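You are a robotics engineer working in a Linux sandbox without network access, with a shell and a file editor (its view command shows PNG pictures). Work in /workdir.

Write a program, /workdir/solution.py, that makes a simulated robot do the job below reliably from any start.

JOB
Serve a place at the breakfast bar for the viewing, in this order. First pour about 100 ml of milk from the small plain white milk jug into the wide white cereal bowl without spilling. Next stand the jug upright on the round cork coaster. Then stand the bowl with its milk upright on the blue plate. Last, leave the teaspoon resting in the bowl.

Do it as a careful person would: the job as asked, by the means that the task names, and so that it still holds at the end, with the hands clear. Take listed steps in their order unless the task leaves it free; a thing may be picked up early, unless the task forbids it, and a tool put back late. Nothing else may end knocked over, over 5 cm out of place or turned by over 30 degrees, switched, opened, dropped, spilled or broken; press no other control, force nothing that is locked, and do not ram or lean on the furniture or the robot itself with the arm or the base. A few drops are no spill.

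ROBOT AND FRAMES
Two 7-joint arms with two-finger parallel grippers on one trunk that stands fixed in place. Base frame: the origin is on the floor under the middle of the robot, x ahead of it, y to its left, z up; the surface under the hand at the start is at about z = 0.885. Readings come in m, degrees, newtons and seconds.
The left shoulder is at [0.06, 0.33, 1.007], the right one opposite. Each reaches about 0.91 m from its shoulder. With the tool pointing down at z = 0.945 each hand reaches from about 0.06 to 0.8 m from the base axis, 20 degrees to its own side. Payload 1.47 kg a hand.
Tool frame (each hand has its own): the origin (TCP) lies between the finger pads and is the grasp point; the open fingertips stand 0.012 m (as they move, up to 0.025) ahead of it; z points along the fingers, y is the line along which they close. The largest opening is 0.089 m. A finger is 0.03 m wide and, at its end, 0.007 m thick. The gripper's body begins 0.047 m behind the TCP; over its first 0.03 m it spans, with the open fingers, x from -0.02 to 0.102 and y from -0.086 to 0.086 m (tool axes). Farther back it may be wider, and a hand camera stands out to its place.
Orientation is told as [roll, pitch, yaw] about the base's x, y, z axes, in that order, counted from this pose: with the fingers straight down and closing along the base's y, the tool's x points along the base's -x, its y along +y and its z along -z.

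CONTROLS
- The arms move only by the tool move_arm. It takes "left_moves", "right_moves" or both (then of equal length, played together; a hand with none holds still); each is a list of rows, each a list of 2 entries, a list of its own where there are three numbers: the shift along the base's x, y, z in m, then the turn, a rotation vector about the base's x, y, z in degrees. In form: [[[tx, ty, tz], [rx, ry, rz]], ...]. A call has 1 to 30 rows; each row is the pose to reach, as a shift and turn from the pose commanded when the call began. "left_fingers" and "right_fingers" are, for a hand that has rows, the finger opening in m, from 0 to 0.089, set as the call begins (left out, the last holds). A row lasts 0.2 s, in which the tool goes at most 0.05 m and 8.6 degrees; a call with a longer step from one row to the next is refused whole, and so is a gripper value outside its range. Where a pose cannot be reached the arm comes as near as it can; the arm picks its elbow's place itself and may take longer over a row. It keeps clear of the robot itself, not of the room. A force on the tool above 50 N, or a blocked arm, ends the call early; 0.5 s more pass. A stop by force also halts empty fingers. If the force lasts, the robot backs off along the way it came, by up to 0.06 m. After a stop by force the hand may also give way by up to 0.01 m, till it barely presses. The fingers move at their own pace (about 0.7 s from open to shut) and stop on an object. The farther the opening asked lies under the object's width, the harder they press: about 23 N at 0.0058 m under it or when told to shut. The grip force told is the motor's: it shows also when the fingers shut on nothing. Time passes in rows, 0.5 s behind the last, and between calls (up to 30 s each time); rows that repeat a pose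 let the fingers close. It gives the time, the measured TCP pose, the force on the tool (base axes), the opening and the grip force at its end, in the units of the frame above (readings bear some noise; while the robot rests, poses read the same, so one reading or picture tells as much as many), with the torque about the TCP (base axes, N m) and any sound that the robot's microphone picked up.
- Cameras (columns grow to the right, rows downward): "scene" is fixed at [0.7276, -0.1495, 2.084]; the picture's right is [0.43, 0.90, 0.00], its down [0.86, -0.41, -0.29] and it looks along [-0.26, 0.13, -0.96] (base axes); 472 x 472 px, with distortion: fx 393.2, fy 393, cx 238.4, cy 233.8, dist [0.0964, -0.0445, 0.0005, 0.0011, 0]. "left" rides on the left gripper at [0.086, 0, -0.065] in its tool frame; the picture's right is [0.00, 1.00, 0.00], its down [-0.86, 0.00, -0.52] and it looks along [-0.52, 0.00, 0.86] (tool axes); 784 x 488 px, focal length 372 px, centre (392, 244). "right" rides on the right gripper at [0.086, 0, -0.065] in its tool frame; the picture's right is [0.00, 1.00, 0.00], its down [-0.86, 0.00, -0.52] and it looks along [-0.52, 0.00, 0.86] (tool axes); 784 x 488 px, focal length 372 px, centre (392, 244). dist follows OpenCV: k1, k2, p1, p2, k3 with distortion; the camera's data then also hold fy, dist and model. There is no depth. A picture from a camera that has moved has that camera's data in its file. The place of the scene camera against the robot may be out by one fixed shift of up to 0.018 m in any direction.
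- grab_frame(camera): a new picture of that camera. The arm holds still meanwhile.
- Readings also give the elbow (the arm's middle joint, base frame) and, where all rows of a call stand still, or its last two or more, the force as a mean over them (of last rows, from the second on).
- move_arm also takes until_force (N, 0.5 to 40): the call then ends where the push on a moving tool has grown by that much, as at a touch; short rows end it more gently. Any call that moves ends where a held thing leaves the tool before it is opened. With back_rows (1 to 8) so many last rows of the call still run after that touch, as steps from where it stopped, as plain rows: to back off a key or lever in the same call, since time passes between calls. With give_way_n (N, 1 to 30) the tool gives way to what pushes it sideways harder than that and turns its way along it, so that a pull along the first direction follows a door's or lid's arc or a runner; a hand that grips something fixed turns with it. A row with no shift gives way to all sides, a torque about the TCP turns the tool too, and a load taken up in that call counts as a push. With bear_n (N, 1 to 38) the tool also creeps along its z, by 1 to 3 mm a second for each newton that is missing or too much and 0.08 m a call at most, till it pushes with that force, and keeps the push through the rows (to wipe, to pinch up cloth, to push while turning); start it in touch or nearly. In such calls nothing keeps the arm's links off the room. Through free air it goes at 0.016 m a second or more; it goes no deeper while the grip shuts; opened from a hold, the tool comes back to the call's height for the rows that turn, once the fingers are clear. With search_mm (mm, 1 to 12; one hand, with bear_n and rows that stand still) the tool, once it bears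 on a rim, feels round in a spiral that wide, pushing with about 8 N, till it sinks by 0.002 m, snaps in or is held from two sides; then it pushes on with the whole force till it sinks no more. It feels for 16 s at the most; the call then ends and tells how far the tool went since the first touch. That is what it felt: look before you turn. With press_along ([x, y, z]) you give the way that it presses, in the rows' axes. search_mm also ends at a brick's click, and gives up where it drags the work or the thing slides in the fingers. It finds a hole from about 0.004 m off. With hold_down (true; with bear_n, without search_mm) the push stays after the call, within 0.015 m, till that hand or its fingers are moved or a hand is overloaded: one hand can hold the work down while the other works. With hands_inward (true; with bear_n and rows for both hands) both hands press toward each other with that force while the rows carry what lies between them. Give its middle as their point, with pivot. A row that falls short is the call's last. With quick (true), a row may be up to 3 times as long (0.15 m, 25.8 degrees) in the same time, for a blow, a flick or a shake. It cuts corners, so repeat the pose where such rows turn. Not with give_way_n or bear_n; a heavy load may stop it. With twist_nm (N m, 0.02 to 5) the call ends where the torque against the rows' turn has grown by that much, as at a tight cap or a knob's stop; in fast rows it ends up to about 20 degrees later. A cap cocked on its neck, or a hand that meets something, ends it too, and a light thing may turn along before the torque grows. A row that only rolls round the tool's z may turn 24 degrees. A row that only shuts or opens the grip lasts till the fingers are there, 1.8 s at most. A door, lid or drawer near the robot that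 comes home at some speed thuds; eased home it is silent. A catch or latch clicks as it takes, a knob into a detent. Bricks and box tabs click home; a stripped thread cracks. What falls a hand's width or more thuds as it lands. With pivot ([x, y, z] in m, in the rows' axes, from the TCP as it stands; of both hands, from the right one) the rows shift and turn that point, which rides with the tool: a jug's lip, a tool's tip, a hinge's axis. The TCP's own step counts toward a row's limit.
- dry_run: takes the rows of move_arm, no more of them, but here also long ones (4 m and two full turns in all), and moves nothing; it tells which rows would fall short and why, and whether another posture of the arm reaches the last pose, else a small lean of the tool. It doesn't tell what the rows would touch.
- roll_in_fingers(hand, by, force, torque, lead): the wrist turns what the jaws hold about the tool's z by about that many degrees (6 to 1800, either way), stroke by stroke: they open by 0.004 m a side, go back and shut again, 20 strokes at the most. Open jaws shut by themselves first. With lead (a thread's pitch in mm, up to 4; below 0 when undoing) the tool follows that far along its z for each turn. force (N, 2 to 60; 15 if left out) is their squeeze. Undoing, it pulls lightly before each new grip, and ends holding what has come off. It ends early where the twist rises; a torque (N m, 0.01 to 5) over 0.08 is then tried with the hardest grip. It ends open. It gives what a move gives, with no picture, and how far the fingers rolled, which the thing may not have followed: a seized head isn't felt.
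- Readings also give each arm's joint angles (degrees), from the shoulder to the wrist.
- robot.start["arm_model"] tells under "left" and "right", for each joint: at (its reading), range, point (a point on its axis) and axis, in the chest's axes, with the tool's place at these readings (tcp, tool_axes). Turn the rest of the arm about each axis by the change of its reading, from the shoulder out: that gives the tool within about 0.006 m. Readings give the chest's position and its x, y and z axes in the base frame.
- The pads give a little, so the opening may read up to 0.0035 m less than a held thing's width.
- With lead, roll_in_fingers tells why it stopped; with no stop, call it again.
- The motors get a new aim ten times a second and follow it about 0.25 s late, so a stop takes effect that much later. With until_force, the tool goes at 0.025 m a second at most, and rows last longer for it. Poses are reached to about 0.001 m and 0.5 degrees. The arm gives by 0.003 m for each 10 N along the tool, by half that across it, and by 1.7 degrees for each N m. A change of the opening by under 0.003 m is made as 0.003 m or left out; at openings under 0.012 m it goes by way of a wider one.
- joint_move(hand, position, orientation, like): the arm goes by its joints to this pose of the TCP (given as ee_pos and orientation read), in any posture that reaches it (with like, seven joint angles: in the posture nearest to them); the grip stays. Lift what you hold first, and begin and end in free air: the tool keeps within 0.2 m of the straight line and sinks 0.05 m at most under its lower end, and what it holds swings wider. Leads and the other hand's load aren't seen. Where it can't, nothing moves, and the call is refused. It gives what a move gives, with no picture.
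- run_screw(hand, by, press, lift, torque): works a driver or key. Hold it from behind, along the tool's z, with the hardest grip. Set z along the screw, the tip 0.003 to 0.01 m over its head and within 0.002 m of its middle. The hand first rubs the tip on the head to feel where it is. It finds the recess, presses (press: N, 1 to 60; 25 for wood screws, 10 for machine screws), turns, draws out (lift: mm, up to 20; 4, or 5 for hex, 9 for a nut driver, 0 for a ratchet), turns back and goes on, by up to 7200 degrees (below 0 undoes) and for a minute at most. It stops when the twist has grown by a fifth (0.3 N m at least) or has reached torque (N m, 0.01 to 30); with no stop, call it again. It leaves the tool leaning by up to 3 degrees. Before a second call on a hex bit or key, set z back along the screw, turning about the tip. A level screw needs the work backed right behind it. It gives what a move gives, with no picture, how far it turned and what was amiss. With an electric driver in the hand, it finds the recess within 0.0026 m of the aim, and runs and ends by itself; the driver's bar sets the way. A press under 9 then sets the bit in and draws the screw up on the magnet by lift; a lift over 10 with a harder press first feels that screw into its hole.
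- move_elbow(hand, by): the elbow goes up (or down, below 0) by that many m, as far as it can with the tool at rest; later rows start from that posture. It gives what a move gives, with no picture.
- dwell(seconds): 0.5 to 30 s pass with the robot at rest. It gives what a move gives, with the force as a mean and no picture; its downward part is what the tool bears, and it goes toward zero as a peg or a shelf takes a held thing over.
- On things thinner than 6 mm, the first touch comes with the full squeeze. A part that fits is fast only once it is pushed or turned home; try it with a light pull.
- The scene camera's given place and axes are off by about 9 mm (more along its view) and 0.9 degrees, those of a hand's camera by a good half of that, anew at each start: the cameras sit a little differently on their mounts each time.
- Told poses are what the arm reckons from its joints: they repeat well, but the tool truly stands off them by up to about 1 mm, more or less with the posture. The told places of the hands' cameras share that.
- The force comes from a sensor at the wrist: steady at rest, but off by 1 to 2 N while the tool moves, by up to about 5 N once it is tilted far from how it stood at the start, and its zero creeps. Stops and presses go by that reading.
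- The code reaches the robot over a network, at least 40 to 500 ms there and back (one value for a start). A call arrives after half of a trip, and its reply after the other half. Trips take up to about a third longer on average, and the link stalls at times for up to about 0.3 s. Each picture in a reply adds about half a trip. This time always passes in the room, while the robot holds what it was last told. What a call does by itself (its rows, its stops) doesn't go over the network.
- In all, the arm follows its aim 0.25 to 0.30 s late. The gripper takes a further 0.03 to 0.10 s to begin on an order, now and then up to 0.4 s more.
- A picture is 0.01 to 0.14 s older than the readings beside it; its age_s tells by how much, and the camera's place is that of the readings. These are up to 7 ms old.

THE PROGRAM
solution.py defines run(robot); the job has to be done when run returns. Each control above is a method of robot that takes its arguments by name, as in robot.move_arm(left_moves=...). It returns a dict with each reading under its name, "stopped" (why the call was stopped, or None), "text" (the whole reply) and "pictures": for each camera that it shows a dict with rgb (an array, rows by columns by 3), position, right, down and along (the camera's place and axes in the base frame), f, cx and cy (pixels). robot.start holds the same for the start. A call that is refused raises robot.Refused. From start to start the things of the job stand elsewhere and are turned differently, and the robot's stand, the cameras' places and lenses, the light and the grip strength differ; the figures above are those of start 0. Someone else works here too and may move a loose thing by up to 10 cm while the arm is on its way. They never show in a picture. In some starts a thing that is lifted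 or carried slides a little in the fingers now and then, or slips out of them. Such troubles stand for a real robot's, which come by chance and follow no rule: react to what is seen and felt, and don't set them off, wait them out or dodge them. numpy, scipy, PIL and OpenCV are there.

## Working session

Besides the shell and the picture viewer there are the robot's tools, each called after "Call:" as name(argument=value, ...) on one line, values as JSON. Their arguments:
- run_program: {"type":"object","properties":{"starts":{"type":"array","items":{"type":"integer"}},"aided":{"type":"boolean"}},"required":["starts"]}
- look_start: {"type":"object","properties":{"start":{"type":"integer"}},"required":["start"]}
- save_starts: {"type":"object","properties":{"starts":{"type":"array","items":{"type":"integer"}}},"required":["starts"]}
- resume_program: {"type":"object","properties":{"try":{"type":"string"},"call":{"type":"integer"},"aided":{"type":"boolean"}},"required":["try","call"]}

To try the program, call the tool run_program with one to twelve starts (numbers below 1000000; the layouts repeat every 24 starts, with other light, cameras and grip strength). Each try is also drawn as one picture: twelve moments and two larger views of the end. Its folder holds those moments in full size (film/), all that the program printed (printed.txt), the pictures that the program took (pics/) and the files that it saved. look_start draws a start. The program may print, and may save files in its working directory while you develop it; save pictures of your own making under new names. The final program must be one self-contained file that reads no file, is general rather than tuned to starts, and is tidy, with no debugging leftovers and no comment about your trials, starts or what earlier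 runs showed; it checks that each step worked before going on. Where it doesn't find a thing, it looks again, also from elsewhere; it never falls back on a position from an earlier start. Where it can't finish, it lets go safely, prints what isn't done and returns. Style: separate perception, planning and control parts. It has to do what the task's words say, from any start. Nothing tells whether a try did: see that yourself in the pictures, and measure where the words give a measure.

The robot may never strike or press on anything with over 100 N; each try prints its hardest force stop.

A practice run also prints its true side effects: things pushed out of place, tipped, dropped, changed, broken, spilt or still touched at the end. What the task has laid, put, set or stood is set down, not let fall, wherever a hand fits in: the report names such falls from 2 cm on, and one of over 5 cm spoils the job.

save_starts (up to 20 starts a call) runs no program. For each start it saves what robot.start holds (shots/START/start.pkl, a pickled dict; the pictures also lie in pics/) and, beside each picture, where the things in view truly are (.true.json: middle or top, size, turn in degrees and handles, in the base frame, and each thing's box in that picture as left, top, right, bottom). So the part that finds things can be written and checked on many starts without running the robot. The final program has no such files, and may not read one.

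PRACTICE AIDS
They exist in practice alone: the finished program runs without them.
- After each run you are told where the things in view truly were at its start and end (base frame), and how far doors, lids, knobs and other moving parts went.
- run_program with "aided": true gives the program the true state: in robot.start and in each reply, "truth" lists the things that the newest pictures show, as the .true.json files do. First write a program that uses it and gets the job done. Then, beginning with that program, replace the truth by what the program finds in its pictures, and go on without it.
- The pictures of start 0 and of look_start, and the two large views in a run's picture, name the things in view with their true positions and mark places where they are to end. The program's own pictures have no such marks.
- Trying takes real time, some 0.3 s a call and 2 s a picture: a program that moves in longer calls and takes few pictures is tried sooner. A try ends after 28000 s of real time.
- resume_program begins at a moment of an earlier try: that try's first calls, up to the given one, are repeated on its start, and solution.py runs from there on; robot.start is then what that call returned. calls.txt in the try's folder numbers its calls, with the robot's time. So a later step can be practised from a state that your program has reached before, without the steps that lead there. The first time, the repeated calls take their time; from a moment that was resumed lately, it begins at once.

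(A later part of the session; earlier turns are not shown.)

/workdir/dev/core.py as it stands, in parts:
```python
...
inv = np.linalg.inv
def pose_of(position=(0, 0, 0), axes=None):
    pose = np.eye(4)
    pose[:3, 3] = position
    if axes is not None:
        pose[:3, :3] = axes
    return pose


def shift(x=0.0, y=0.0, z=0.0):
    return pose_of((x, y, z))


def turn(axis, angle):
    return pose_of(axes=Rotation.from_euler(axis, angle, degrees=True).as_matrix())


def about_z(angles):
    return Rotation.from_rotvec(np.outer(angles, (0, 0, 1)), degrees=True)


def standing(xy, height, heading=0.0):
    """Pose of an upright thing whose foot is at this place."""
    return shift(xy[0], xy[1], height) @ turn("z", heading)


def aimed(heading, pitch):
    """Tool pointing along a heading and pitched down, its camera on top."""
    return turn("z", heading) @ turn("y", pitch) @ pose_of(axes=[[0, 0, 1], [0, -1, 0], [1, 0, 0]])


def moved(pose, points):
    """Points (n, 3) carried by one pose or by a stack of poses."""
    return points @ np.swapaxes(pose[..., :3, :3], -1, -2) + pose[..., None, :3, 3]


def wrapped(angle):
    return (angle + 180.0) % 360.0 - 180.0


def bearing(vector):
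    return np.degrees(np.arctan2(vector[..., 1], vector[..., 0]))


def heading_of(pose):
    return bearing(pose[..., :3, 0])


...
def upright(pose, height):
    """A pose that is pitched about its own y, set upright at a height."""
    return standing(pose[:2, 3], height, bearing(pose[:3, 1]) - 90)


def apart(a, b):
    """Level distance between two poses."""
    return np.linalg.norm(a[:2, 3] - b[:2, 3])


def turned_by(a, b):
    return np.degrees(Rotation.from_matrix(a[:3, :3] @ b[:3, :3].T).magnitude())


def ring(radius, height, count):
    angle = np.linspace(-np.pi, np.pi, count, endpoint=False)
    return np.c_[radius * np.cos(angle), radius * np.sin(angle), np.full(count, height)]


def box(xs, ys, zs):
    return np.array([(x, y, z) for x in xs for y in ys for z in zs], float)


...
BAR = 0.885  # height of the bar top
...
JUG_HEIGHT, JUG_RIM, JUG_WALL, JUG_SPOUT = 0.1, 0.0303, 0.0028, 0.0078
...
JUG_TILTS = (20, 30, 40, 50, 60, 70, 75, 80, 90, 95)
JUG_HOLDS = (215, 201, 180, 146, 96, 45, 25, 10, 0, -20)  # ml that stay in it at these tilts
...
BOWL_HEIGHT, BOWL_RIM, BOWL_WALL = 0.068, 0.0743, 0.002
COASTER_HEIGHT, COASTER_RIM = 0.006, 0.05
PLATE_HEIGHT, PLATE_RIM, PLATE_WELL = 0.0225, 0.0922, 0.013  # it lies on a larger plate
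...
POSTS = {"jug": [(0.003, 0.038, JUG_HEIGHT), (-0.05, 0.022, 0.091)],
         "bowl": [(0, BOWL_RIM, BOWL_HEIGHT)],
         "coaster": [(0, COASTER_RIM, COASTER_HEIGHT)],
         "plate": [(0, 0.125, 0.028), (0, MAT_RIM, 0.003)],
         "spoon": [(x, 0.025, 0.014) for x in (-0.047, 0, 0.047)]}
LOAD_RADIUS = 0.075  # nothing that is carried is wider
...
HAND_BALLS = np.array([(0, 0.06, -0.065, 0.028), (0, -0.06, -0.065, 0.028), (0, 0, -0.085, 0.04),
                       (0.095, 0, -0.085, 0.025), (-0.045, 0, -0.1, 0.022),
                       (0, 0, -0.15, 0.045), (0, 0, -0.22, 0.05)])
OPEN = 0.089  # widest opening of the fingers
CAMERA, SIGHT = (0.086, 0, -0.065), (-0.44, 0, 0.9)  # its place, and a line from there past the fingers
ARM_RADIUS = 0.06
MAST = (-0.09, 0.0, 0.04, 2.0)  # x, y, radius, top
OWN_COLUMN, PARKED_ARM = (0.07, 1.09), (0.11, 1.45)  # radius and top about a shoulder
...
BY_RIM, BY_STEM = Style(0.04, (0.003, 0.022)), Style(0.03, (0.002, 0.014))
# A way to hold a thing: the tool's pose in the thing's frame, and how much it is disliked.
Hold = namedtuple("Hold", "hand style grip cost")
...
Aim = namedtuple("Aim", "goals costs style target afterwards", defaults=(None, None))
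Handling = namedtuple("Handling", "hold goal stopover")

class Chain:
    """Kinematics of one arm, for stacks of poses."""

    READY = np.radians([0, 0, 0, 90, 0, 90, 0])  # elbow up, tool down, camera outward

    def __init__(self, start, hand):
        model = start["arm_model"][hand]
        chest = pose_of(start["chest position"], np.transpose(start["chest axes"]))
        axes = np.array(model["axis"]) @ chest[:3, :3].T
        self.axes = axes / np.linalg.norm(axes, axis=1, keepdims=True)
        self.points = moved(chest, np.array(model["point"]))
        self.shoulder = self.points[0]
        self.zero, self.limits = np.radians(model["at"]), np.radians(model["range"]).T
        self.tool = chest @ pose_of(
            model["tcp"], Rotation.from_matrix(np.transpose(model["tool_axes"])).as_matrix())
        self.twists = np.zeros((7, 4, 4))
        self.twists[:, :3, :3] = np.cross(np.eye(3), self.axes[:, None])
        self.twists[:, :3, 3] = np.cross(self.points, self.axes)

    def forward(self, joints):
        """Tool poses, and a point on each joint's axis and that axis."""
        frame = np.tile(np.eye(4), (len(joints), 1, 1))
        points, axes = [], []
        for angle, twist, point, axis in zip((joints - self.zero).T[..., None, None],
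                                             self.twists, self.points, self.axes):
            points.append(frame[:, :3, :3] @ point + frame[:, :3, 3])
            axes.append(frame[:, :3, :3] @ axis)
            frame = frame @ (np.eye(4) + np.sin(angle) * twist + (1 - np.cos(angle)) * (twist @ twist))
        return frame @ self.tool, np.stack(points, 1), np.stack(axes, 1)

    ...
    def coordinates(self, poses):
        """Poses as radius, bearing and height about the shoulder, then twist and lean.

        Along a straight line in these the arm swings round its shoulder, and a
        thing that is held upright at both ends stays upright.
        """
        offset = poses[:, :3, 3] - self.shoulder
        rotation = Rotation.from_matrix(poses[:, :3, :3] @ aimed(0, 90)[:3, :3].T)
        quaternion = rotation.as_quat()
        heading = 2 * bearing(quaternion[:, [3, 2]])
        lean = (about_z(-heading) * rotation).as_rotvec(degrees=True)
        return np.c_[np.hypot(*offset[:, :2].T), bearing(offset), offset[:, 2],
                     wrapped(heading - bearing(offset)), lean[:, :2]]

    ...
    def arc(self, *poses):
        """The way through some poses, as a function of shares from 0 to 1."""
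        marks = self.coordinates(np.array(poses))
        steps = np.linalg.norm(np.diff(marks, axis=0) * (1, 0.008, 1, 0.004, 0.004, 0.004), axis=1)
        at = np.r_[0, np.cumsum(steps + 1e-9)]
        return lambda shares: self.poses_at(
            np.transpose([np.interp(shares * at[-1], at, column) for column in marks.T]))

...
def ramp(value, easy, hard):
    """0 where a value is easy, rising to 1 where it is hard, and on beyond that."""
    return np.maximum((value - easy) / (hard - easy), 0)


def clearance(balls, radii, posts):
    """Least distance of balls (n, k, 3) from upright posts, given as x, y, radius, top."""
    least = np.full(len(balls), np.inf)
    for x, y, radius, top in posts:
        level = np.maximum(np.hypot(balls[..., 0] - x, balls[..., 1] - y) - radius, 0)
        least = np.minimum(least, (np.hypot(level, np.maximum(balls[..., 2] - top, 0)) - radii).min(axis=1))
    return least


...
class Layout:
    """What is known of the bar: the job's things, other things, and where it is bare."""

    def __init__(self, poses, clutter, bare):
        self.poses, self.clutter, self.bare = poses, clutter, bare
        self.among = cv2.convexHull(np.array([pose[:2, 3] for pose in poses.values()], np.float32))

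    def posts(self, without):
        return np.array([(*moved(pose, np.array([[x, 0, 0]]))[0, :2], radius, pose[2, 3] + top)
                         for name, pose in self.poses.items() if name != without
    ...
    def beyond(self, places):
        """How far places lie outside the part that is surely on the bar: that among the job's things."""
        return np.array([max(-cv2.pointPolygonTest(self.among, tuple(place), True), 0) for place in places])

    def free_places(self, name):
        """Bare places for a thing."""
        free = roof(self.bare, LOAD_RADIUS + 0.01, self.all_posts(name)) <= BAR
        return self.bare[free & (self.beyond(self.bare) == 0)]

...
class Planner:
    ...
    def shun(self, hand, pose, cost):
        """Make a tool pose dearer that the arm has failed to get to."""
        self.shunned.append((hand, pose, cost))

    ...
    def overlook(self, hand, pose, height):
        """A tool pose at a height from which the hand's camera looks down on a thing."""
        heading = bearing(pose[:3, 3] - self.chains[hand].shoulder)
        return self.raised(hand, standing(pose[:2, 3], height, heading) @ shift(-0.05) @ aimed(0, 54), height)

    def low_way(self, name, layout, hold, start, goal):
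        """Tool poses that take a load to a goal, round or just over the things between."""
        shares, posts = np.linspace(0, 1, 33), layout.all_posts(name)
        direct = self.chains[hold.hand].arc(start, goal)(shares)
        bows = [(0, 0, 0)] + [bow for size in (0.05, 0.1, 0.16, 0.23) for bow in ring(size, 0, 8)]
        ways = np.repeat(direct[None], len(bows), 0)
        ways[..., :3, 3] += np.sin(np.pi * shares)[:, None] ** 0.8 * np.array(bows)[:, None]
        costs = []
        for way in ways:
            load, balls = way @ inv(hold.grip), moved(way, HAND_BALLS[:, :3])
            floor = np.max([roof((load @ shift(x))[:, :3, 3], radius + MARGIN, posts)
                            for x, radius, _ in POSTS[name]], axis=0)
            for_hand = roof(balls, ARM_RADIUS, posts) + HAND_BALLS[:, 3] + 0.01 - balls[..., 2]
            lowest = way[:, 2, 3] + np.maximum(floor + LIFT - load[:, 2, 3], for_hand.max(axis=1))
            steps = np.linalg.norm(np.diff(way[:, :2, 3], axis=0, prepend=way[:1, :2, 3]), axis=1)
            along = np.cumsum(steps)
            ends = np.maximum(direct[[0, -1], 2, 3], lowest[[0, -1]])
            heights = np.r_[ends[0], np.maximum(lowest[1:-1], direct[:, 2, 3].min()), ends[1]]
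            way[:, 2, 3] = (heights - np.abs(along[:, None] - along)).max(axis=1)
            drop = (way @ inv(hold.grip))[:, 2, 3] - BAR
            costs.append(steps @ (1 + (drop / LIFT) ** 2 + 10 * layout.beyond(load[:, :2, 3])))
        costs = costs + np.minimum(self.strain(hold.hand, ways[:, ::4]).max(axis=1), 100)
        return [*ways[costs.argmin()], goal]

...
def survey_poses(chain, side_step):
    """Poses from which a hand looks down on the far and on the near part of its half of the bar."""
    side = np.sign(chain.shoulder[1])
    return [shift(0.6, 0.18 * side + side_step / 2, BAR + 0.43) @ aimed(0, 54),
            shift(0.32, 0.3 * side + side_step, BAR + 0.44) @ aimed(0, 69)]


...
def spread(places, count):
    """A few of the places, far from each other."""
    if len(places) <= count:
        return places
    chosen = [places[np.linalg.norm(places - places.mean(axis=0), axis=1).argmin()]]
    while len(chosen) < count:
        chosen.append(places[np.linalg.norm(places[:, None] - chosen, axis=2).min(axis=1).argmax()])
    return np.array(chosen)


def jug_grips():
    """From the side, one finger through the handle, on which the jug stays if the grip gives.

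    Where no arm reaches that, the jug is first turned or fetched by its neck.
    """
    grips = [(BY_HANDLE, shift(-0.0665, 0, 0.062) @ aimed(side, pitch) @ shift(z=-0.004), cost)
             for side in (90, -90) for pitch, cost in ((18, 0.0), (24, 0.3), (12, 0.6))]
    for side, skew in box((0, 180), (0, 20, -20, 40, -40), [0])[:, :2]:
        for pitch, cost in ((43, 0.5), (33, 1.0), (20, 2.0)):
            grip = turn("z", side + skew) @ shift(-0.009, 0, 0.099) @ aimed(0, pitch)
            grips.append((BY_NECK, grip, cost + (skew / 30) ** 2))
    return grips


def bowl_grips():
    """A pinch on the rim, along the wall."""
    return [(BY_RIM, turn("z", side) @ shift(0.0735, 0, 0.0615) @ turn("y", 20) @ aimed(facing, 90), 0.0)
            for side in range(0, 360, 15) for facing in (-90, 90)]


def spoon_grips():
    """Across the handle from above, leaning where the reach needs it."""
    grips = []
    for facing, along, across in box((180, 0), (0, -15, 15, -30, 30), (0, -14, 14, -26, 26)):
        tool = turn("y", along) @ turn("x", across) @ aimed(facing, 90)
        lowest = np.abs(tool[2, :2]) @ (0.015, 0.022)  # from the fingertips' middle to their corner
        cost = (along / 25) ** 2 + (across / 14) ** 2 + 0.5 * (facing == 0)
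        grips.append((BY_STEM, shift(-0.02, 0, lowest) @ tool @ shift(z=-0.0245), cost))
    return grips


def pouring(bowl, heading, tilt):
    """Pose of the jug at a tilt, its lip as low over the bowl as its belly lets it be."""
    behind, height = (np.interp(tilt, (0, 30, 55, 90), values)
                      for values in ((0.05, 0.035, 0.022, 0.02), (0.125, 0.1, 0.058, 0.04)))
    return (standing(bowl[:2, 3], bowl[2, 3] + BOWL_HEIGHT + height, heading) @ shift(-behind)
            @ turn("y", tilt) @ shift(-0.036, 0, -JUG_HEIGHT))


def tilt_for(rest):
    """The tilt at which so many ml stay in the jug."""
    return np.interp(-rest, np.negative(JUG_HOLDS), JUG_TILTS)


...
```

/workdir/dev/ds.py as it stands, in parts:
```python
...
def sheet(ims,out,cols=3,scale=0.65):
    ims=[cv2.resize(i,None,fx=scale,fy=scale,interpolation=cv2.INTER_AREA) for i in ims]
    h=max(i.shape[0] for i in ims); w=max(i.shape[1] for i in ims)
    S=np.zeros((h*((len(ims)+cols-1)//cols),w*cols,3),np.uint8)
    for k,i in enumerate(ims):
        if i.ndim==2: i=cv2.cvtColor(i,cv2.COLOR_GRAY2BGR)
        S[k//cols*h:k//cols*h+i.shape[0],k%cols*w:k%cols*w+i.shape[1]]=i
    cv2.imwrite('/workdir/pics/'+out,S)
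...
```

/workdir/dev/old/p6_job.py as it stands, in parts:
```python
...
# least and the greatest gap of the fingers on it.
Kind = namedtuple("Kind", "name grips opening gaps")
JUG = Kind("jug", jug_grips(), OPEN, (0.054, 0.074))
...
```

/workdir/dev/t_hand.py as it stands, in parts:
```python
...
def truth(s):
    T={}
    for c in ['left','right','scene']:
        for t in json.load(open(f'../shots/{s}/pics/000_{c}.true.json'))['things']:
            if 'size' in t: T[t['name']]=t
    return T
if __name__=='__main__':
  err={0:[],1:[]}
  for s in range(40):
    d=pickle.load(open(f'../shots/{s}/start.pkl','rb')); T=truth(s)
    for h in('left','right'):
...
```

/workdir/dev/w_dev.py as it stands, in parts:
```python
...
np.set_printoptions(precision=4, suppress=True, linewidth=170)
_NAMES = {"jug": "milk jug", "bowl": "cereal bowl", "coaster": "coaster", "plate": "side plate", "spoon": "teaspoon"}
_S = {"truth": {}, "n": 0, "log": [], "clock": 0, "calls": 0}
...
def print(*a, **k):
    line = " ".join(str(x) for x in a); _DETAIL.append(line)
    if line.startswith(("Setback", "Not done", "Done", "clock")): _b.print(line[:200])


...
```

```bash
cd /workdir/dev; mkdir -p old3; cp p*.py w_dev.py old3/; cat > p3_plan.py <<'E'


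# =============================================================================
# Planning
# =============================================================================

REGRASP = 3.0  # cost of setting a thing down and taking it anew
BARRED = 100.0  # cost of what an arm can't or mustn't do
LIFT = 0.02  # how far a load is kept above the things that it passes over
MARGIN = 0.03  # and how far to the side of what it passes by
FAR_LOOK, NEAR_LOOK = 0.13, 0.06  # distances, along the tool, of the looks before a grasp
VIEW_HEIGHT, VIEW_PITCH = BAR + 0.27, 32.0  # of the camera and of the hand, to look while it holds the jug
LEAST_PITCH = 11.0  # a flatter hand would touch the bar

# A manner of holding: the opening to come and go with, the least and the greatest
# gap of the fingers on the thing, and how high it is carried over the bare bar.
Style = namedtuple("Style", "opening gaps lift")
BY_HANDLE, BY_NECK = Style(0.03, (0.008, 0.022), 0.025), Style(OPEN, (0.052, 0.07), 0.008)
BY_RIM, BY_STEM = Style(0.04, (0.003, 0.022), 0.02), Style(0.03, (0.002, 0.014), 0.015)
# A way to hold a thing: the tool's pose in the thing's frame, the joint angles at
# the first look and with the thing in the hand, and what it costs to get there.
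Hold = namedtuple("Hold", "hand style grip entry joints cost")
# What a thing is taken for: series of poses to choose one from, what each costs, the styles
# that will do, a point to look at first, and an aim to go on to in the same hold.
Aim = namedtuple("Aim", "goals costs styles target afterwards", defaults=(None, None))
Handling = namedtuple("Handling", "cost hold goal stopover", defaults=(None, None, None))


class Chain:
    """Kinematics of one arm, for stacks of poses."""

    # Postures to start from: the tool down, so with the elbow to either side, and the wrist bent up.
    SEEDS = np.radians([[0, 0, 0, 90, 0, 90, 0], [-40, 0, 40, 90, 0, 90, 0],
                        [40, 0, -40, 90, 0, 90, 0], [0, 30, 0, 115, 0, -37, 0]])
    SCALE = np.array([1, 0.008, 1, 0.004, 0.004, 0.004])  # makes lengths of the coordinates

    def __init__(self, start, hand):
        model = start["arm_model"][hand]
        chest = pose_of(start["chest position"], np.transpose(start["chest axes"]))
        axes = np.array(model["axis"]) @ chest[:3, :3].T
        self.axes = axes / np.linalg.norm(axes, axis=1, keepdims=True)
        self.points = moved(chest, np.array(model["point"]))
        self.shoulder = self.points[0]
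        self.zero, self.limits = np.radians(model["at"]), np.radians(model["range"]).T
        self.tool = chest @ pose_of(
            model["tcp"], Rotation.from_matrix(np.transpose(model["tool_axes"])).as_matrix())
        self.twists = np.zeros((7, 4, 4))
        self.twists[:, :3, :3] = np.cross(np.eye(3), self.axes[:, None])
        self.twists[:, :3, 3] = np.cross(self.points, self.axes)

    def forward(self, joints):
        """Tool poses, and a point on each joint's axis and that axis."""
        frame = np.tile(np.eye(4), (len(joints), 1, 1))
        points, axes = [], []
        for angle, twist, point, axis in zip((joints - self.zero).T[..., None, None],
                                             self.twists, self.points, self.axes):
            points.append(frame[:, :3, :3] @ point + frame[:, :3, 3])
            axes.append(frame[:, :3, :3] @ axis)
            frame = frame @ (np.eye(4) + np.sin(angle) * twist + (1 - np.cos(angle)) * (twist @ twist))
        return frame @ self.tool, np.stack(points, 1), np.stack(axes, 1)

    def solve(self, poses, joints, rounds):
        """Joint angles brought nearer to the poses by the least turns, as the arm itself does it."""
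        for _ in range(rounds):
            tool, points, axes = self.forward(joints)
            spin = np.cross(tool[:, :3, :3], poses[:, :3, :3], axis=1).sum(axis=2) / 2
            error = np.c_[poses[:, :3, 3] - tool[:, :3, 3], 0.3 * spin]
            rates = np.concatenate([np.cross(axes, tool[:, None, :3, 3] - points), 0.3 * axes], 2)
            damped = np.swapaxes(rates, 1, 2) @ rates + 2e-4 * np.eye(6)
            step = (rates @ np.linalg.solve(damped, error[..., None]))[..., 0]
            step *= 0.4 / np.maximum(np.abs(step).max(axis=1, keepdims=True), 0.4)
            joints = np.clip(joints + step, *self.limits)
        return joints

    def coordinates(self, poses):
        """Poses as radius, bearing and height about the shoulder, then twist and lean.

        Along a straight line in these the arm swings round its shoulder, and a
        thing that is held upright at both ends stays upright.
        """
        offset = poses[:, :3, 3] - self.shoulder
        rotation = Rotation.from_matrix(poses[:, :3, :3] @ aimed(0, 90)[:3, :3].T)
        quaternion = rotation.as_quat()
        heading = 2 * bearing(quaternion[:, [3, 2]])
        lean = (about_z(-heading) * rotation).as_rotvec(degrees=True)
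        return np.c_[np.hypot(*offset[:, :2].T), bearing(offset), offset[:, 2],
                     wrapped(heading - bearing(offset)), lean[:, :2]]

    def poses_at(self, coordinates):
        radius, around, height, twist = coordinates[:, :4].T
        lean = Rotation.from_rotvec(np.c_[coordinates[:, 4:], 0 * radius], degrees=True)
        poses = np.tile(np.eye(4), (len(radius), 1, 1))
        poses[:, :3, :3] = (about_z(around + twist) * lean).as_matrix() @ aimed(0, 90)[:3, :3]
        poses[:, :3, 3] = self.shoulder + about_z(around).apply(np.c_[radius, 0 * radius, height])
        return poses

    def arc(self, *poses):
        """The way through some poses, as a function of shares from 0 to 1."""
        marks = self.coordinates(np.array(poses))
        at = np.r_[0, np.cumsum(np.linalg.norm(np.diff(marks, axis=0) * self.SCALE, axis=1) + 1e-9)]
        return lambda shares: self.poses_at(
            np.transpose([np.interp(shares * at[-1], at, column) for column in marks.T]))

    def steps(self, joints, poses):
        """The arm's way from each posture to each pose: step by step, its poses and joint angles."""
        first, last = self.coordinates(self.forward(joints)[0]), self.coordinates(poses)
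        count = int(np.linalg.norm((last - first) * self.SCALE, axis=1).max() / 0.06) + 1
        for share in np.linspace(0, 1, count + 1)[1:]:
            poses = self.poses_at(first + share * (last - first))
            joints = self.solve(poses, joints, 2 if share < 1 else 4)
            yield poses, joints

    def postures(self, poses, seed=SEEDS[0]):
        """Joint angles in which the arm comes to each pose from a posture that faces it."""
        joints = np.tile(seed, (len(poses), 1))
        joints[:, 0] += np.radians(self.coordinates(poses)[:, 1]) * self.axes[0, 2]
        return list(self.steps(joints, poses))[-1][1]
E
cat > p4_plan.py <<'E'


def ramp(value, easy, hard):
    """0 where a value is easy, rising to 1 where it is hard, and on beyond that."""
    return np.maximum((value - easy) / (hard - easy), 0)


def clearance(balls, radii, posts):
    """Least distance of balls (n, k, 3) from upright posts, given as x, y, radius, top."""
    least = np.full(len(balls), np.inf)
    for x, y, radius, top in posts:
        level = np.maximum(np.hypot(balls[..., 0] - x, balls[..., 1] - y) - radius, 0)
        least = np.minimum(least, (np.hypot(level, np.maximum(balls[..., 2] - top, 0)) - radii).min(axis=1))
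    return least


def roof(places, radius, posts):
    """Height of the highest post within a radius of each place; 0 where there is none."""
    near = np.linalg.norm(places[..., None, :2] - posts[:, :2], axis=-1) < posts[:, 2] + radius
    return (near * posts[:, 3]).max(axis=-1, initial=0)


def spread(places, count):
    """A few of the places, far from each other."""
    if len(places) <= count:
        return places
    chosen = [places[np.linalg.norm(places - places.mean(axis=0), axis=1).argmin()]]
    while len(chosen) < count:
        chosen.append(places[np.linalg.norm(places[:, None] - chosen, axis=2).min(axis=1).argmax()])
    return np.array(chosen)


class Layout:
    """What is known of the bar: the job's things, other things, and where it is bare."""

    def __init__(self, poses, clutter, bare):
        self.poses, self.clutter, self.bare = poses, clutter, bare
        self.among = cv2.convexHull(np.array([pose[:2, 3] for pose in poses.values()], np.float32))

    def posts(self, without):
        return np.array([(*moved(pose, np.array([[x, 0, 0]]))[0, :2], radius, pose[2, 3] + top)
                         for name, pose in self.poses.items() if name != without
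                         for x, radius, top in POSTS[name]])

    def all_posts(self, without):
        return np.r_[self.posts(without), self.clutter]

    def beyond(self, places):
        """How far places lie outside the part that is surely on the bar: that among the job's things."""
        return np.array([max(-cv2.pointPolygonTest(self.among, tuple(place), True), 0) for place in places])

    def free_places(self, name):
        """Bare places for a thing."""
        free = roof(self.bare, LOAD_RADIUS + 0.01, self.all_posts(name)) == 0
        return self.bare[free & (self.beyond(self.bare) == 0)]

    def stopovers(self, name, here):
        """The aim to stand a thing on the bare bar: as near as it can be, or else farther off."""
        places = self.free_places(name)
        distances = np.linalg.norm(places - here[:2, 3], axis=1)
        places = [*places[np.argsort(distances)[:1]], *spread(places[distances < 0.2], 5), *spread(places, 5)]
        if here[2, 3] < BAR + 0.003:
            places.append(here[:2, 3])
        stops = np.array([standing(place, BAR, heading) for place in places for heading in range(0, 360, 15)])
        efforts = np.array([6 * apart(stop, here) + turned_by(stop, here) / 120 for stop in stops])
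        return Aim(stops.reshape(-1, 1, 4, 4), efforts, (BY_HANDLE, BY_NECK, BY_RIM, BY_STEM))


class Reach:
    """Judges the postures and the ways of one arm."""

    def __init__(self, chain, other_shoulder):
        self.chain = chain
        self.robot = [MAST, (*chain.shoulder[:2], *OWN_COLUMN), (*other_shoulder[:2], *PARKED_ARM)]
        self.shunned = []

    def shun(self, pose, cost):
        """Make a tool pose dearer that the arm has failed to get to."""
        self.shunned.append((pose, cost))

    def strain(self, poses, joints, posts=(), clutter=()):
        """How awkward it is to take each tool pose with each posture."""
        tools, points, axes = self.chain.forward(joints)
        wrist, (low, high) = points[:, 4], self.chain.limits
        forearm = wrist[:, None] + np.array([[0], [0.1], [0.2], [0.3]]) * axes[:, None, 4]
        balls = np.concatenate([moved(poses, HAND_BALLS[:, :3]), forearm, points[:, 3:4]], 1)
        radii = np.r_[HAND_BALLS[:, 3], [ARM_RADIUS] * 5]
        needs = np.array([ramp(np.abs(tools - poses).max(axis=(1, 2)), 0.002, 0.004),
                          ramp(np.degrees(np.minimum(joints - low, high - joints)).min(axis=1), 30, 4),
                          ramp(np.linalg.norm(wrist - self.chain.shoulder, axis=1), 0.58, 0.647),
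                          ramp(clearance(balls, radii, self.robot), 0.06, 0.005),
                          ramp(clearance(balls, radii, [(0, 0, 2, BAR), *posts]), 0.03, 0.003)])
        cost = 2.5 * (np.minimum(needs, 2) ** 3).sum(axis=0) + BARRED * (needs.max(axis=0) >= 1)
        cost += ramp(clearance(balls, radii, clutter), 0.02, -0.01) ** 2 + (joints[:, 2::2] ** 2).sum(axis=1) / 12
        for pose, extra in self.shunned:
            cost += extra * (np.linalg.norm((poses - pose) * (1, 1, 1, 12), axis=(1, 2)) < 0.5)
        return cost

    def course(self, joints, series, posts=(), clutter=()):
        """The cost of going from each posture through each series of tool poses, and the
        postures at these poses.  Things count at the poses, not on the way between them."""
        joints = np.array(np.broadcast_to(joints, (len(series), 7)))
        worst, travel, postures = np.zeros(len(series)), np.zeros(len(series)), []
        for poses in np.swapaxes(series, 0, 1):
            live = np.flatnonzero(worst < BARRED)
            if len(live):
                for between, after in self.chain.steps(joints[live], poses[live]):
                    travel[live] += np.linalg.norm(after - joints[live], axis=1)
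                    worst[live], joints[live] = np.maximum(worst[live], self.strain(between, after)), after
                worst[live] = np.maximum(worst[live], self.strain(poses[live], joints[live], posts, clutter))
            postures.append(joints.copy())
        return worst + 0.15 * travel, np.stack(postures, 1)

    def raised(self, pose, joints, height):
        """A tool pose lifted to a height and drawn toward the shoulder as far as that needs; and its posture."""
        pulls = np.array([0, 0.015, 0.03, 0.06, 0.1, 0.15, 0.2, -0.05, -0.1])
        coordinates = np.repeat(self.chain.coordinates(pose[None]), len(pulls), 0)
        coordinates[:, 0] -= pulls
        coordinates[:, 2] += max(height - pose[2, 3], 0)
        poses = self.chain.poses_at(coordinates)
        ends = list(self.chain.steps(np.tile(joints, (len(pulls), 1)), poses))[-1][1]
        best = (self.strain(poses, ends) + 20 * np.abs(pulls)).argmin()
        return poses[best], ends[best]

    def overlook(self, pose, height):
        """A tool pose at a height from which the hand's camera looks down on a thing."""
        heading = bearing(pose[:3, 3] - self.chain.shoulder)
        tool = standing(pose[:2, 3], height, heading) @ shift(-0.05) @ aimed(0, 54)
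        return self.raised(tool, self.chain.postures(tool[None])[0], height)[0]

    def low_way(self, name, layout, hold, start, goal):
        """Tool poses that take a load to a goal, round or just over the things between."""
        shares, posts = np.linspace(0, 1, 33), layout.all_posts(name)
        direct, bulge = self.chain.arc(start, goal)(shares), np.sin(np.pi * shares) ** 0.8
        bows = [(0, 0, height) for height in (0, 0.06, 0.12)]
        bows += [bow for size in (0.05, 0.1, 0.16, 0.23) for bow in ring(size, 0, 8)]
        ways, costs = np.repeat(direct[None], len(bows), 0), []
        for way, bow in zip(ways, bows):
            way[:, :2, 3] += np.outer(bulge, bow[:2])
            load, balls = way @ inv(hold.grip), moved(way, HAND_BALLS[:, :3])
            floor = np.max([roof((load @ shift(x))[:, :3, 3], radius + MARGIN, posts)
                            for x, radius, _ in POSTS[name]], axis=0)
            for_load = np.maximum(floor + LIFT, BAR + hold.style.lift) - load[:, 2, 3]
            for_hand = roof(balls, ARM_RADIUS, posts) + HAND_BALLS[:, 3] + 0.01 - balls[..., 2]
            heights = np.maximum(way[:, 2, 3] + np.maximum(for_load, for_hand.max(axis=1)),
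                                 direct[:, 2, 3].min() + bulge * bow[2])
            heights[[0, -1]] = np.maximum(heights, direct[:, 2, 3])[[0, -1]]
            steps = np.linalg.norm(np.diff(way[:, :2, 3], axis=0, prepend=way[:1, :2, 3]), axis=1)
            along = np.cumsum(steps)
            way[:, 2, 3] = (heights - np.abs(along[:, None] - along)).max(axis=1)
            drop = (way @ inv(hold.grip))[:, 2, 3] - BAR
            costs.append(steps @ (1 + (drop / LIFT) ** 2 + 10 * layout.beyond(load[:, :2, 3])))
        costs += self.course(hold.joints, ways[:, 2::2], layout.posts(name), layout.clutter)[0]
        return [*ways[costs.argmin()], goal]


class Planner:
    """Chooses the arm, the grip and the goal for a thing, by running through what the arm would do."""

    def __init__(self, reaches, layout, kind):
        self.reaches, self.layout, self.kind = reaches, layout, kind
        self.obstacles = layout.posts(kind.name), layout.clutter

    def holds(self, pose, styles, count):
        """For each arm, the easiest few holds in which it can take the thing at a pose."""
        grips = [grip for grip in self.kind.grips if grip[0] in styles]
        grasps = pose @ np.array([grip for _, grip, _ in grips])
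        series = np.stack([grasps @ shift(z=-FAR_LOOK), grasps], 1)
        found = []
        for hand, reach in self.reaches.items():
            entries = np.concatenate([reach.chain.postures(series[:, 0], seed) for seed in Chain.SEEDS])
            costs, postures = reach.course(entries, np.concatenate([series] * len(Chain.SEEDS)), *self.obstacles)
            holds = [Hold(hand, style, grip, *both, cost + dislike)
                     for (style, grip, dislike), both, cost in zip(itertools.cycle(grips), postures, costs)]
            found += sorted((hold for hold in holds if hold.cost < BARRED), key=lambda hold: hold.cost)[:count]
        return found

    def costs(self, holds, aim):
        """The whole cost of each hold (rows) with each goal of an aim (columns)."""
        costs = np.full((len(holds), len(aim.goals)), BARRED)
        arrivals = np.zeros((*costs.shape, 7))
        for hand, reach in self.reaches.items():
            rows = [row for row, hold in enumerate(holds) if hold.hand == hand and hold.style in aim.styles]
            if rows:
                series = np.concatenate([aim.goals @ holds[row].grip for row in rows])
                if aim.target is not None:
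                    series = np.hstack([viewing(series[:, :1], aim.target), series])
                joints = np.repeat([holds[row].joints for row in rows], len(aim.goals), 0)
                course, postures = reach.course(joints, series, *self.obstacles)
                costs[rows] = course.reshape(len(rows), -1) + aim.costs + [[holds[row].cost] for row in rows]
                arrivals[rows] = postures[:, 0].reshape(len(rows), -1, 7)
        if aim.afterwards and holds:
            rows, columns = np.unravel_index(np.argsort(costs, axis=None)[:12], costs.shape)
            onward = [holds[row]._replace(joints=joints, cost=0.0) for row, joints in zip(rows, arrivals[rows, columns])]
            later = np.full(costs.shape, 3 * REGRASP)
            later[rows, columns] = np.minimum(self.costs(onward, aim.afterwards).min(axis=1), 3 * REGRASP)
            costs += later
        return costs

    def direct(self, holds, aim):
        """The cheapest of some holds that goes straight to a goal."""
        costs = self.costs(holds, aim)
        if costs.min(initial=BARRED) >= BARRED:
            return Handling(BARRED)
        row, column = np.unravel_index(costs.argmin(), costs.shape)
        return Handling(costs.min(), holds[row], goal=aim.goals[column])

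    def prospects(self, stops, aim):
        """A guess at the cost of taking the thing anew at each stop and going on to the aim."""
        least = np.full(len(stops), BARRED)
        for (hand, reach), (style, grip, dislike) in itertools.product(self.reaches.items(), self.kind.grips):
            if style in aim.styles:
                poses = np.r_[stops, aim.goals[:, -1]] @ grip
                strain = reach.strain(poses, reach.chain.postures(poses), *self.obstacles)
                least = np.minimum(least, strain[:len(stops)] + strain[len(stops):].min() + dislike)
        return least

    def handling(self, aim, here, held=None):
        """The hold to take the thing with, and either its goal or where to set it down for a new hold."""
        best = self.direct([held] if held else self.holds(here, aim.styles, 16), aim)
        if best.cost > (4 if aim.afterwards else 2.5) * REGRASP:
            stopovers = self.layout.stopovers(self.kind.name, here)
            stops, holds = stopovers.goals[:, 0], [held] if held else self.holds(here, stopovers.styles, 16)
            costs = self.costs(holds, stopovers) + REGRASP
            guesses = costs.min(axis=0, initial=BARRED) + self.prospects(stops, aim)
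            for stop in np.argsort(guesses)[:8]:
                if guesses[stop] < best.cost:
                    cost = costs[:, stop].min() + self.direct(self.holds(stops[stop], aim.styles, 4), aim).cost
                    if cost < best.cost:
                        best = Handling(cost, holds[costs[:, stop].argmin()], stopover=stops[stop])
        return best


def is_near(pose, other):
    return apart(pose, other) < 0.015 and abs(wrapped(heading_of(pose) - heading_of(other))) < 12


def parking_pose(chain):
    side = np.sign(chain.shoulder[1])
    return shift(*chain.shoulder + (0.02, 0.35 * side, 0.24)) @ aimed(90 * side, 80)


def survey_poses(chain, side_step):
    """Poses from which a hand looks down on the far and on the near part of its half of the bar."""
    side = np.sign(chain.shoulder[1])
    return [shift(0.6, 0.18 * side + side_step / 2, BAR + 0.43) @ aimed(0, 54),
            shift(0.32, 0.3 * side + side_step, BAR + 0.44) @ aimed(0, 69)]


def pitched(poses, least):
    """Tool poses that point down by some least angle, turned for that about a level axis through the origin."""
    along = poses[..., :3, 2].reshape(-1, 3)
    level = np.cross((0, 0, 1), along) / np.hypot(along[:, :1], along[:, 1:2])
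    more = np.maximum(np.radians(least) + np.arcsin(along[:, 2:]), 0)
    turned = poses.copy()
    turned[..., :3, :] = Rotation.from_rotvec(level * more).as_matrix().reshape(poses[..., :3, :3].shape) @ poses[..., :3, :]
    return turned


def viewing(tools, point):
    """Tool poses, pitched and shifted so that the hand's camera sees a point past the fingers and the jug."""
    tools = pitched(tools, VIEW_PITCH)
    sight = tools[..., :3, :3] @ SIGHT
    camera = point + sight * (VIEW_HEIGHT - point[2]) / sight[..., 2:]
    tools[..., :3, 3] = camera - tools[..., :3, :3] @ CAMERA
    return tools


def jug_grips():
    """From the side, one finger through the handle, on which the jug stays if the grip gives.

    Where no arm reaches that, the jug is first turned or fetched by its neck.
    """
    grips = [(BY_HANDLE, shift(-0.0665, 0, 0.062) @ aimed(side, pitch) @ shift(z=-0.004), cost)
             for side in (90, -90) for pitch, cost in ((18, 0.0), (24, 0.6), (12, 0.3))]
    for side, skew in box((0, 180), (0, 20, -20, 40, -40), [0])[:, :2]:
        for pitch, cost in ((43, 0.5), (33, 1.0), (20, 2.0)):
            grip = turn("z", side + skew) @ shift(-0.009, 0, 0.099) @ aimed(0, pitch)
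            grips.append((BY_NECK, grip, cost + (skew / 30) ** 2))
    return grips


def bowl_grips():
    """A pinch on the rim, along the wall."""
    return [(BY_RIM, turn("z", side) @ shift(0.0735, 0, 0.0615) @ turn("y", 20) @ aimed(facing, 90), 0.0)
            for side in range(0, 360, 20) for facing in (-90, 90)]


def spoon_grips():
    """Across the handle from above, leaning where the reach needs it."""
    grips = []
    for facing, along, across in box((180, 0), (0, -15, 15, -30, 30), (0, -14, 14, -26, 26)):
        tool = turn("y", along) @ turn("x", across) @ aimed(facing, 90)
        lowest = np.abs(tool[2, :2]) @ (0.015, 0.022)  # from the fingertips' middle to their corner
        cost = (along / 25) ** 2 + (across / 14) ** 2 + 0.5 * (facing == 0)
        grips.append((BY_STEM, shift(-0.02, 0, lowest) @ tool @ shift(z=-0.0245), cost))
    return grips


def pouring(bowl, heading, tilt):
    """Pose of the jug at a tilt, its lip as low over the bowl as its belly lets it be."""
    behind, height = (np.interp(tilt, (0, 30, 55, 90), values)
                      for values in ((0.05, 0.035, 0.022, 0.02), (0.125, 0.1, 0.058, 0.04)))
    return (standing(bowl[:2, 3], bowl[2, 3] + BOWL_HEIGHT + height, heading) @ shift(-behind)
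            @ turn("y", tilt) @ shift(-0.036, 0, -JUG_HEIGHT))


def tilt_for(rest):
    """The tilt at which so many ml stay in the jug."""
    return np.interp(-rest, np.negative(JUG_HOLDS), JUG_TILTS)


def standing_goals(base, height, slack):
    """Poses just over and on the middle of a base and, at a cost, a little off it."""
    offsets = np.r_[[[0, 0, 0]], ring(slack, 0, 4)] if slack else np.zeros((1, 3))
    goals = np.array([standing(base[:2, 3] + offset[:2], base[2, 3] + height, heading)
                      for offset in offsets for heading in range(0, 360, 15)])
    return np.stack([shift(z=LIFT) @ goals, goals], 1), np.repeat(2.0 * offsets.any(axis=1), 24)


def aim_to_pour(layout):
    bowl = layout.poses["bowl"]
    goals = np.array([[pouring(bowl, heading, tilt) for tilt in (0, 30, 60, 90)] for heading in range(0, 360, 15)])
    return Aim(goals, np.zeros(len(goals)), [BY_HANDLE], bowl[:3, 3] + (0, 0, 0.03), aim_at_coaster(layout))


def aim_at_coaster(layout):
    coaster = layout.poses["coaster"]
    return Aim(*standing_goals(coaster, COASTER_HEIGHT, 0.012), [BY_HANDLE], coaster[:3, 3])


def aim_at_plate(layout):
    return Aim(*standing_goals(layout.poses["plate"], PLATE_WELL, 0), [BY_RIM])


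def aim_into_bowl(layout):
    """The spoon level over the bowl, then with its head on the bowl's floor and its handle just over the rim."""
    bowl = layout.poses["bowl"]
    heads = np.array([standing(bowl[:2, 3], bowl[2, 3], heading) for heading in range(0, 360, 15)])
    resting = heads @ shift(0, 0, 0.016) @ turn("y", 38) @ shift(-0.046)
    above = heads @ shift(-0.03, 0, BOWL_HEIGHT + 0.05)
    return Aim(np.stack([above, resting], 1), np.zeros(len(heads)), [BY_STEM])
E
cat > t_plan.py <<'E'
from ds import *
from t_hand import truth
from multiprocessing import Pool
Kind=namedtuple('Kind','name grips')
K={'jug':Kind('jug',jug_grips()),'bowl':Kind('bowl',bowl_grips()),'spoon':Kind('spoon',spoon_grips())}
SLID=os.environ.get('SLID'); JIT=int(os.environ.get('JIT',0))
def true_layout(s):
    T=truth(s); j=T['milk jug']
    P={'jug':standing(j['centre'],BAR,j['yaw']+180)@shift(.0175),'bowl':standing(T['cereal bowl']['centre'],BAR),'coaster':standing(T['coaster']['centre'],BAR),'plate':standing(T['side plate']['centre'],BAR),'spoon':standing(T['teaspoon']['centre'],BAR,T['teaspoon']['yaw'])}
    if JIT:
        rng=np.random.default_rng(JIT*100+s); n=['jug','jug','bowl','coaster','spoon'][rng.integers(5)]; a=rng.uniform(0,7); P[n]=shift(.08*np.cos(a),.08*np.sin(a))@P[n]@turn('z',rng.uniform(-30,30))
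    F=standing(T['side plate']['centre'],0,T['side plate']['yaw']+90)
    cl=[(*moved(F,np.array([[.31+x,.34+y,0]]))[0,:2],.028,BAR+min(.14,.06+1.5*min(.12-abs(x),.18-abs(y)))) for x in np.linspace(-.11,.11,6) for y in np.linspace(-.17,.17,9)]
    return Layout(P,np.array(cl),box(np.arange(.2,1,.02),np.arange(-.6,.8,.02),[0])[:,:2])
def desc(p):
    if p.hold is None: return 'NONE'
    g=p.hold.grip; z=g[:3,2]
    return f"{p.hold.hand[0]}(p{-np.degrees(np.arcsin(z[2])):.0f},{bearing(z):.0f})c{p.cost:.1f}"+(f"stop({p.stopover[0,3]:.2f},{p.stopover[1,3]:.2f},{heading_of(p.stopover):.0f})" if p.stopover is not None else "")
def chain_of(R,L,name,aimf,held=None,at=None,ways=None):
    o=''
    for _ in range(4):
        aim=aimf(L); here=at if held else L.poses[name]; p=Planner(R,L,K[name]).handling(aim,here,held); o+=desc(p)
        if p.hold is None: return o,None,None
        h=p.hold; r=R[h.hand]; a=at if held else shift(z=h.style.lift)@here
        b=shift(z=h.style.lift)@p.stopover if p.stopover is not None else p.goal[0] if aim.target is None else viewing(p.goal[0]@h.grip,aim.target)@inv(h.grip)
        w=np.array(r.low_way(name,L,h,a@h.grip,b@h.grip)); F=(w@inv(h.grip))[:,:3,3]
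        rest=p.goal@h.grip if p.stopover is None else (p.stopover@h.grip)[None]
        st,J=r.course(h.joints,np.r_[w,rest][None],L.posts(name),L.clutter)
        d=np.linalg.norm(np.diff(F,axis=0),axis=1); o+=f"[{d.sum():.2f} s{st[0]:.1f}] "; ways.append(F)
        if p.stopover is None:
            if not aim.afterwards: L.poses[name]=p.goal[-1]
            h=h._replace(joints=J[0,len(w)-1],cost=0.0)
            if SLID and aim.afterwards:
                t=b@h.grip; pin=shift(*h.grip[:3,3]); z=h.grip[:3,2]
                g=pitched(pin@turn('y',-18)@turn('x',np.sign(z[1])*np.degrees(np.arcsin(-z[2])))@inv(pin)@h.grip,LEAST_PITCH); h=h._replace(grip=g); b=t@inv(g)
            return o,h,b
        L.poses[name]=p.stopover; held=None
    return o+'LOOP',None,None
def one(s):
    d=pickle.load(open(f'../shots/{s}/start.pkl','rb')); C={h:Chain(d,h) for h in('left','right')}
    R={'left':Reach(C['left'],C['right'].shoulder),'right':Reach(C['right'],C['left'].shoulder)}; L=true_layout(s); t0=time.time(); W=[]
    im=np.full((260,330,3),255,np.uint8); px=lambda p:(int(190-p[1]*250),int(280-p[0]*250))
    for x,y,r,t in L.all_posts(None): cv2.circle(im,px((x,y)),int(r*250),(120,120,120),1)
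    cv2.putText(im,str(s),(2,14),0,.5,(0,0,0),1)
    a,h,at=chain_of(R,L,'jug',aim_to_pour,ways=W); b=chain_of(R,L,'jug',aim_at_coaster,h,at,W)[0]; c=chain_of(R,L,'bowl',aim_at_plate,ways=W)[0]; e=chain_of(R,L,'spoon',aim_into_bowl,ways=W)[0]
    for F in W:
        for p,q in zip(F,F[1:]): z=q[2]-BAR; cv2.line(im,px(p),px(q),(0,160,0) if z<.035 else (0,170,255) if z<.06 else (0,0,255),2)
    print(s,a,'|CO',b,'|B',c,'|S',e,f'{time.time()-t0:.0f}s',flush=True); return im
if __name__=='__main__':
    with Pool(2) as p: sheet(p.map(one,[int(x) for x in sys.argv[2:]] or range(24),1),sys.argv[1],5,1.0)
E
export OMP_NUM_THREADS=1 OPENBLAS_NUM_THREADS=1; time python3 t_plan.py a.png 0 1 4 5 6 7
```

```text
0 l(p24,-90)c3.8[0.31 s2.1]  |CO l(p24,-90)c0.4[0.42 s0.5]  |B r(p70,-60)c0.2[0.45 s0.2]  |S l(p90,180)c0.6[0.48 s0.5]  3s
1 r(p24,90)c7.9[0.52 s1.7]  |CO r(p24,90)c2.3[0.19 s105.6]  |B r(p70,-40)c0.3[0.45 s0.2]  |S l(p90,180)c1.5[0.52 s1.0]  4s
5 l(p18,90)c3.7[0.64 s2.0]  |CO l(p18,90)c1.4[0.34 s1.4]  |B r(p70,-60)c0.2[0.31 s0.2]  |S l(p90,180)c0.9[0.43 s0.7]  2s
6 l(p33,140)c12.9stop(0.78,0.06,-120)[0.16 s0.5] l(p18,90)c5.2[0.61 s1.4]  |CO l(p18,90)c2.9[0.44 s2.2]  |B l(p70,-100)c0.3[0.40 s0.2]  |S l(p90,180)c1.2[0.50 s0.7]  8s
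4 r(p33,160)c11.1stop(0.74,-0.16,-135)[0.20 s1.2] l(p18,90)c3.0[0.61 s1.6]  |CO l(p18,90)c1.0[0.35 s1.0]  |B l(p70,-120)c0.3[0.39 s0.2]  |S l(p75,180)c2.0[0.37 s1.7]  14s
7 l(p33,-140)c12.4stop(0.80,0.08,75)[0.42 s2.3] l(p24,-90)c4.1[0.51 s1.8]  |CO l(p24,-90)c0.8[0.32 s0.8]  |B l(p70,-140)c0.3[0.46 s0.2]  |S l(p75,0)c1.3[0.38 s0.4]  9s
real	0m23.267s
user	0m39.573s
sys	0m0.438s
```

```bash
cd /workdir/dev; cat > t_dbg.py <<'E'
from t_plan import *
s=int(sys.argv[1])
d=pickle.load(open(f'../shots/{s}/start.pkl','rb')); C={h:Chain(d,h) for h in('left','right')}
R={'left':Reach(C['left'],C['right'].shoulder),'right':Reach(C['right'],C['left'].shoulder)}; L=true_layout(s)
def needs(r,poses,joints,posts):
    tools, points, axes = r.chain.forward(joints)
    wrist, (low, high) = points[:, 4], r.chain.limits
    forearm = wrist[:, None] + np.array([[0], [0.1], [0.2], [0.3]]) * axes[:, None, 4]
    balls = np.concatenate([moved(poses, HAND_BALLS[:, :3]), forearm, points[:, 3:4]], 1)
    radii = np.r_[HAND_BALLS[:, 3], [ARM_RADIUS] * 5]
    return np.array([np.abs(tools - poses).max(axis=(1, 2)),np.degrees(np.minimum(joints - low, high - joints)).min(axis=1),np.linalg.norm(wrist - r.chain.shoulder, axis=1),clearance(balls, radii, r.robot),clearance(balls, radii, [(0, 0, 2, BAR)]),clearance(balls, radii,posts),clearance(balls, radii,L.clutter)]).T
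P=Planner(R,L,K['jug']); aim=aim_to_pour(L); H=P.holds(L.poses['jug'],aim.styles,16)
c=P.costs(H,aim._replace(afterwards=None)); c2=P.costs(H,aim)
for h,a,b in zip(H,c,c2): print(desc(Handling(h.cost,h)),np.degrees(h.joints).round(),a.min().round(1),a.argmin(),b.min().round(1))
if len(sys.argv)>2:
    W=[];a,h,at=chain_of(R,L,'jug',aim_to_pour,ways=W); aim=aim_at_coaster(L); p=Planner(R,L,K['jug']).handling(aim,at,h); r=R[h.hand]
    v=viewing(p.goal[0]@h.grip,aim.target); w=np.array(r.low_way('jug',L,h,at@h.grip,v))
    for S in (np.r_[w[::4],p.goal@h.grip],np.r_[v[None],p.goal@h.grip]):
        st,J=r.course(h.joints,S[None]); print(st); print(np.c_[np.degrees(J[0]).round(),needs(r,S,J[0],L.posts('jug')).round(3)])
else:
    r=R['right']; j=np.radians([[-12,84,66,51,-33,-3,-27]]); print(needs(r,r.chain.forward(j)[0],j,true_layout(6).posts('jug')))
E
python3 t_dbg.py 7; python3 t_dbg.py 1 x
```

```text
l(p18,-90)c2.9 [ 40.  82. -54.  32. -12.  21.  72.] 123.8 9 132.8
l(p12,-90)c3.2 [ 43.  83. -62.  36. -19.  17.  85.] 124.1 9 133.1
[[ 0.     34.      0.6296  0.1675 -0.06   -0.06    0.0306]]
r(p24,90)c3.1 [  30.   58.  -22.   56.   95.   58. -101.] 5.2 1 14.2
r(p24,90)c3.6 [ -2.  64.  45.  60.  33.  33. -88.] 5.5 2 7.9
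[2.9269]
[[ -65.      33.      53.      87.      25.     101.    -117.       0.      57.975    0.551    0.129    0.155    0.155    0.695]
 [ -68.      25.      55.      98.      35.      88.    -114.       0.      61.14     0.517    0.131    0.151    0.124    0.666]
 [ -70.      15.      57.     108.      46.      77.    -112.       0.      62.751    0.48     0.137    0.129    0.106    0.634]
 [ -72.       4.      60.     117.      61.      69.    -111.       0.      63.603    0.445    0.148    0.113    0.101    0.591]
 [ -72.     -10.      61.     124.      76.      64.    -110.       0.      56.589    0.413    0.15     0.109    0.092    0.55 ]
 [ -68.     -23.      60.     131.      90.      59.    -105.       0.      50.113    0.384    0.139    0.113    0.087    0.513]
 [ -62.     -34.      61.     136.      99.      51.     -96.       0.      45.136    0.361    0.12     0.119    0.087    0.48 ]
 [ -57.     -43.      63.     139.     105.      41.     -85.       0.      41.942    0.346    0.074    0.124    0.069    0.452]
 [ -52.     -51.      66.     141.     104.      31.     -68.       0.      39.516    0.335    0.042    0.121    0.055    0.432]
 [ -86.     -62.      99.     111.     137.      25.     -80.       0.      38.148    0.467    0.092    0.028    0.022    0.309]
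 [ -86.     -65.     100.     111.     141.      26.     -81.       0.      34.187    0.466    0.092    0.008    0.002    0.307]]
[3.031]
[[-57.    -62.     67.    142.    106.     41.    -65.      0.     38.656   0.33    0.01    0.155   0.087   0.432]
 [-84.    -71.     95.    113.    136.     31.    -71.      0.     39.344   0.46    0.08    0.049   0.043   0.309]
 [-84.    -73.     96.    113.    139.     31.    -72.      0.     35.626   0.46    0.08    0.028   0.022   0.307]]
```

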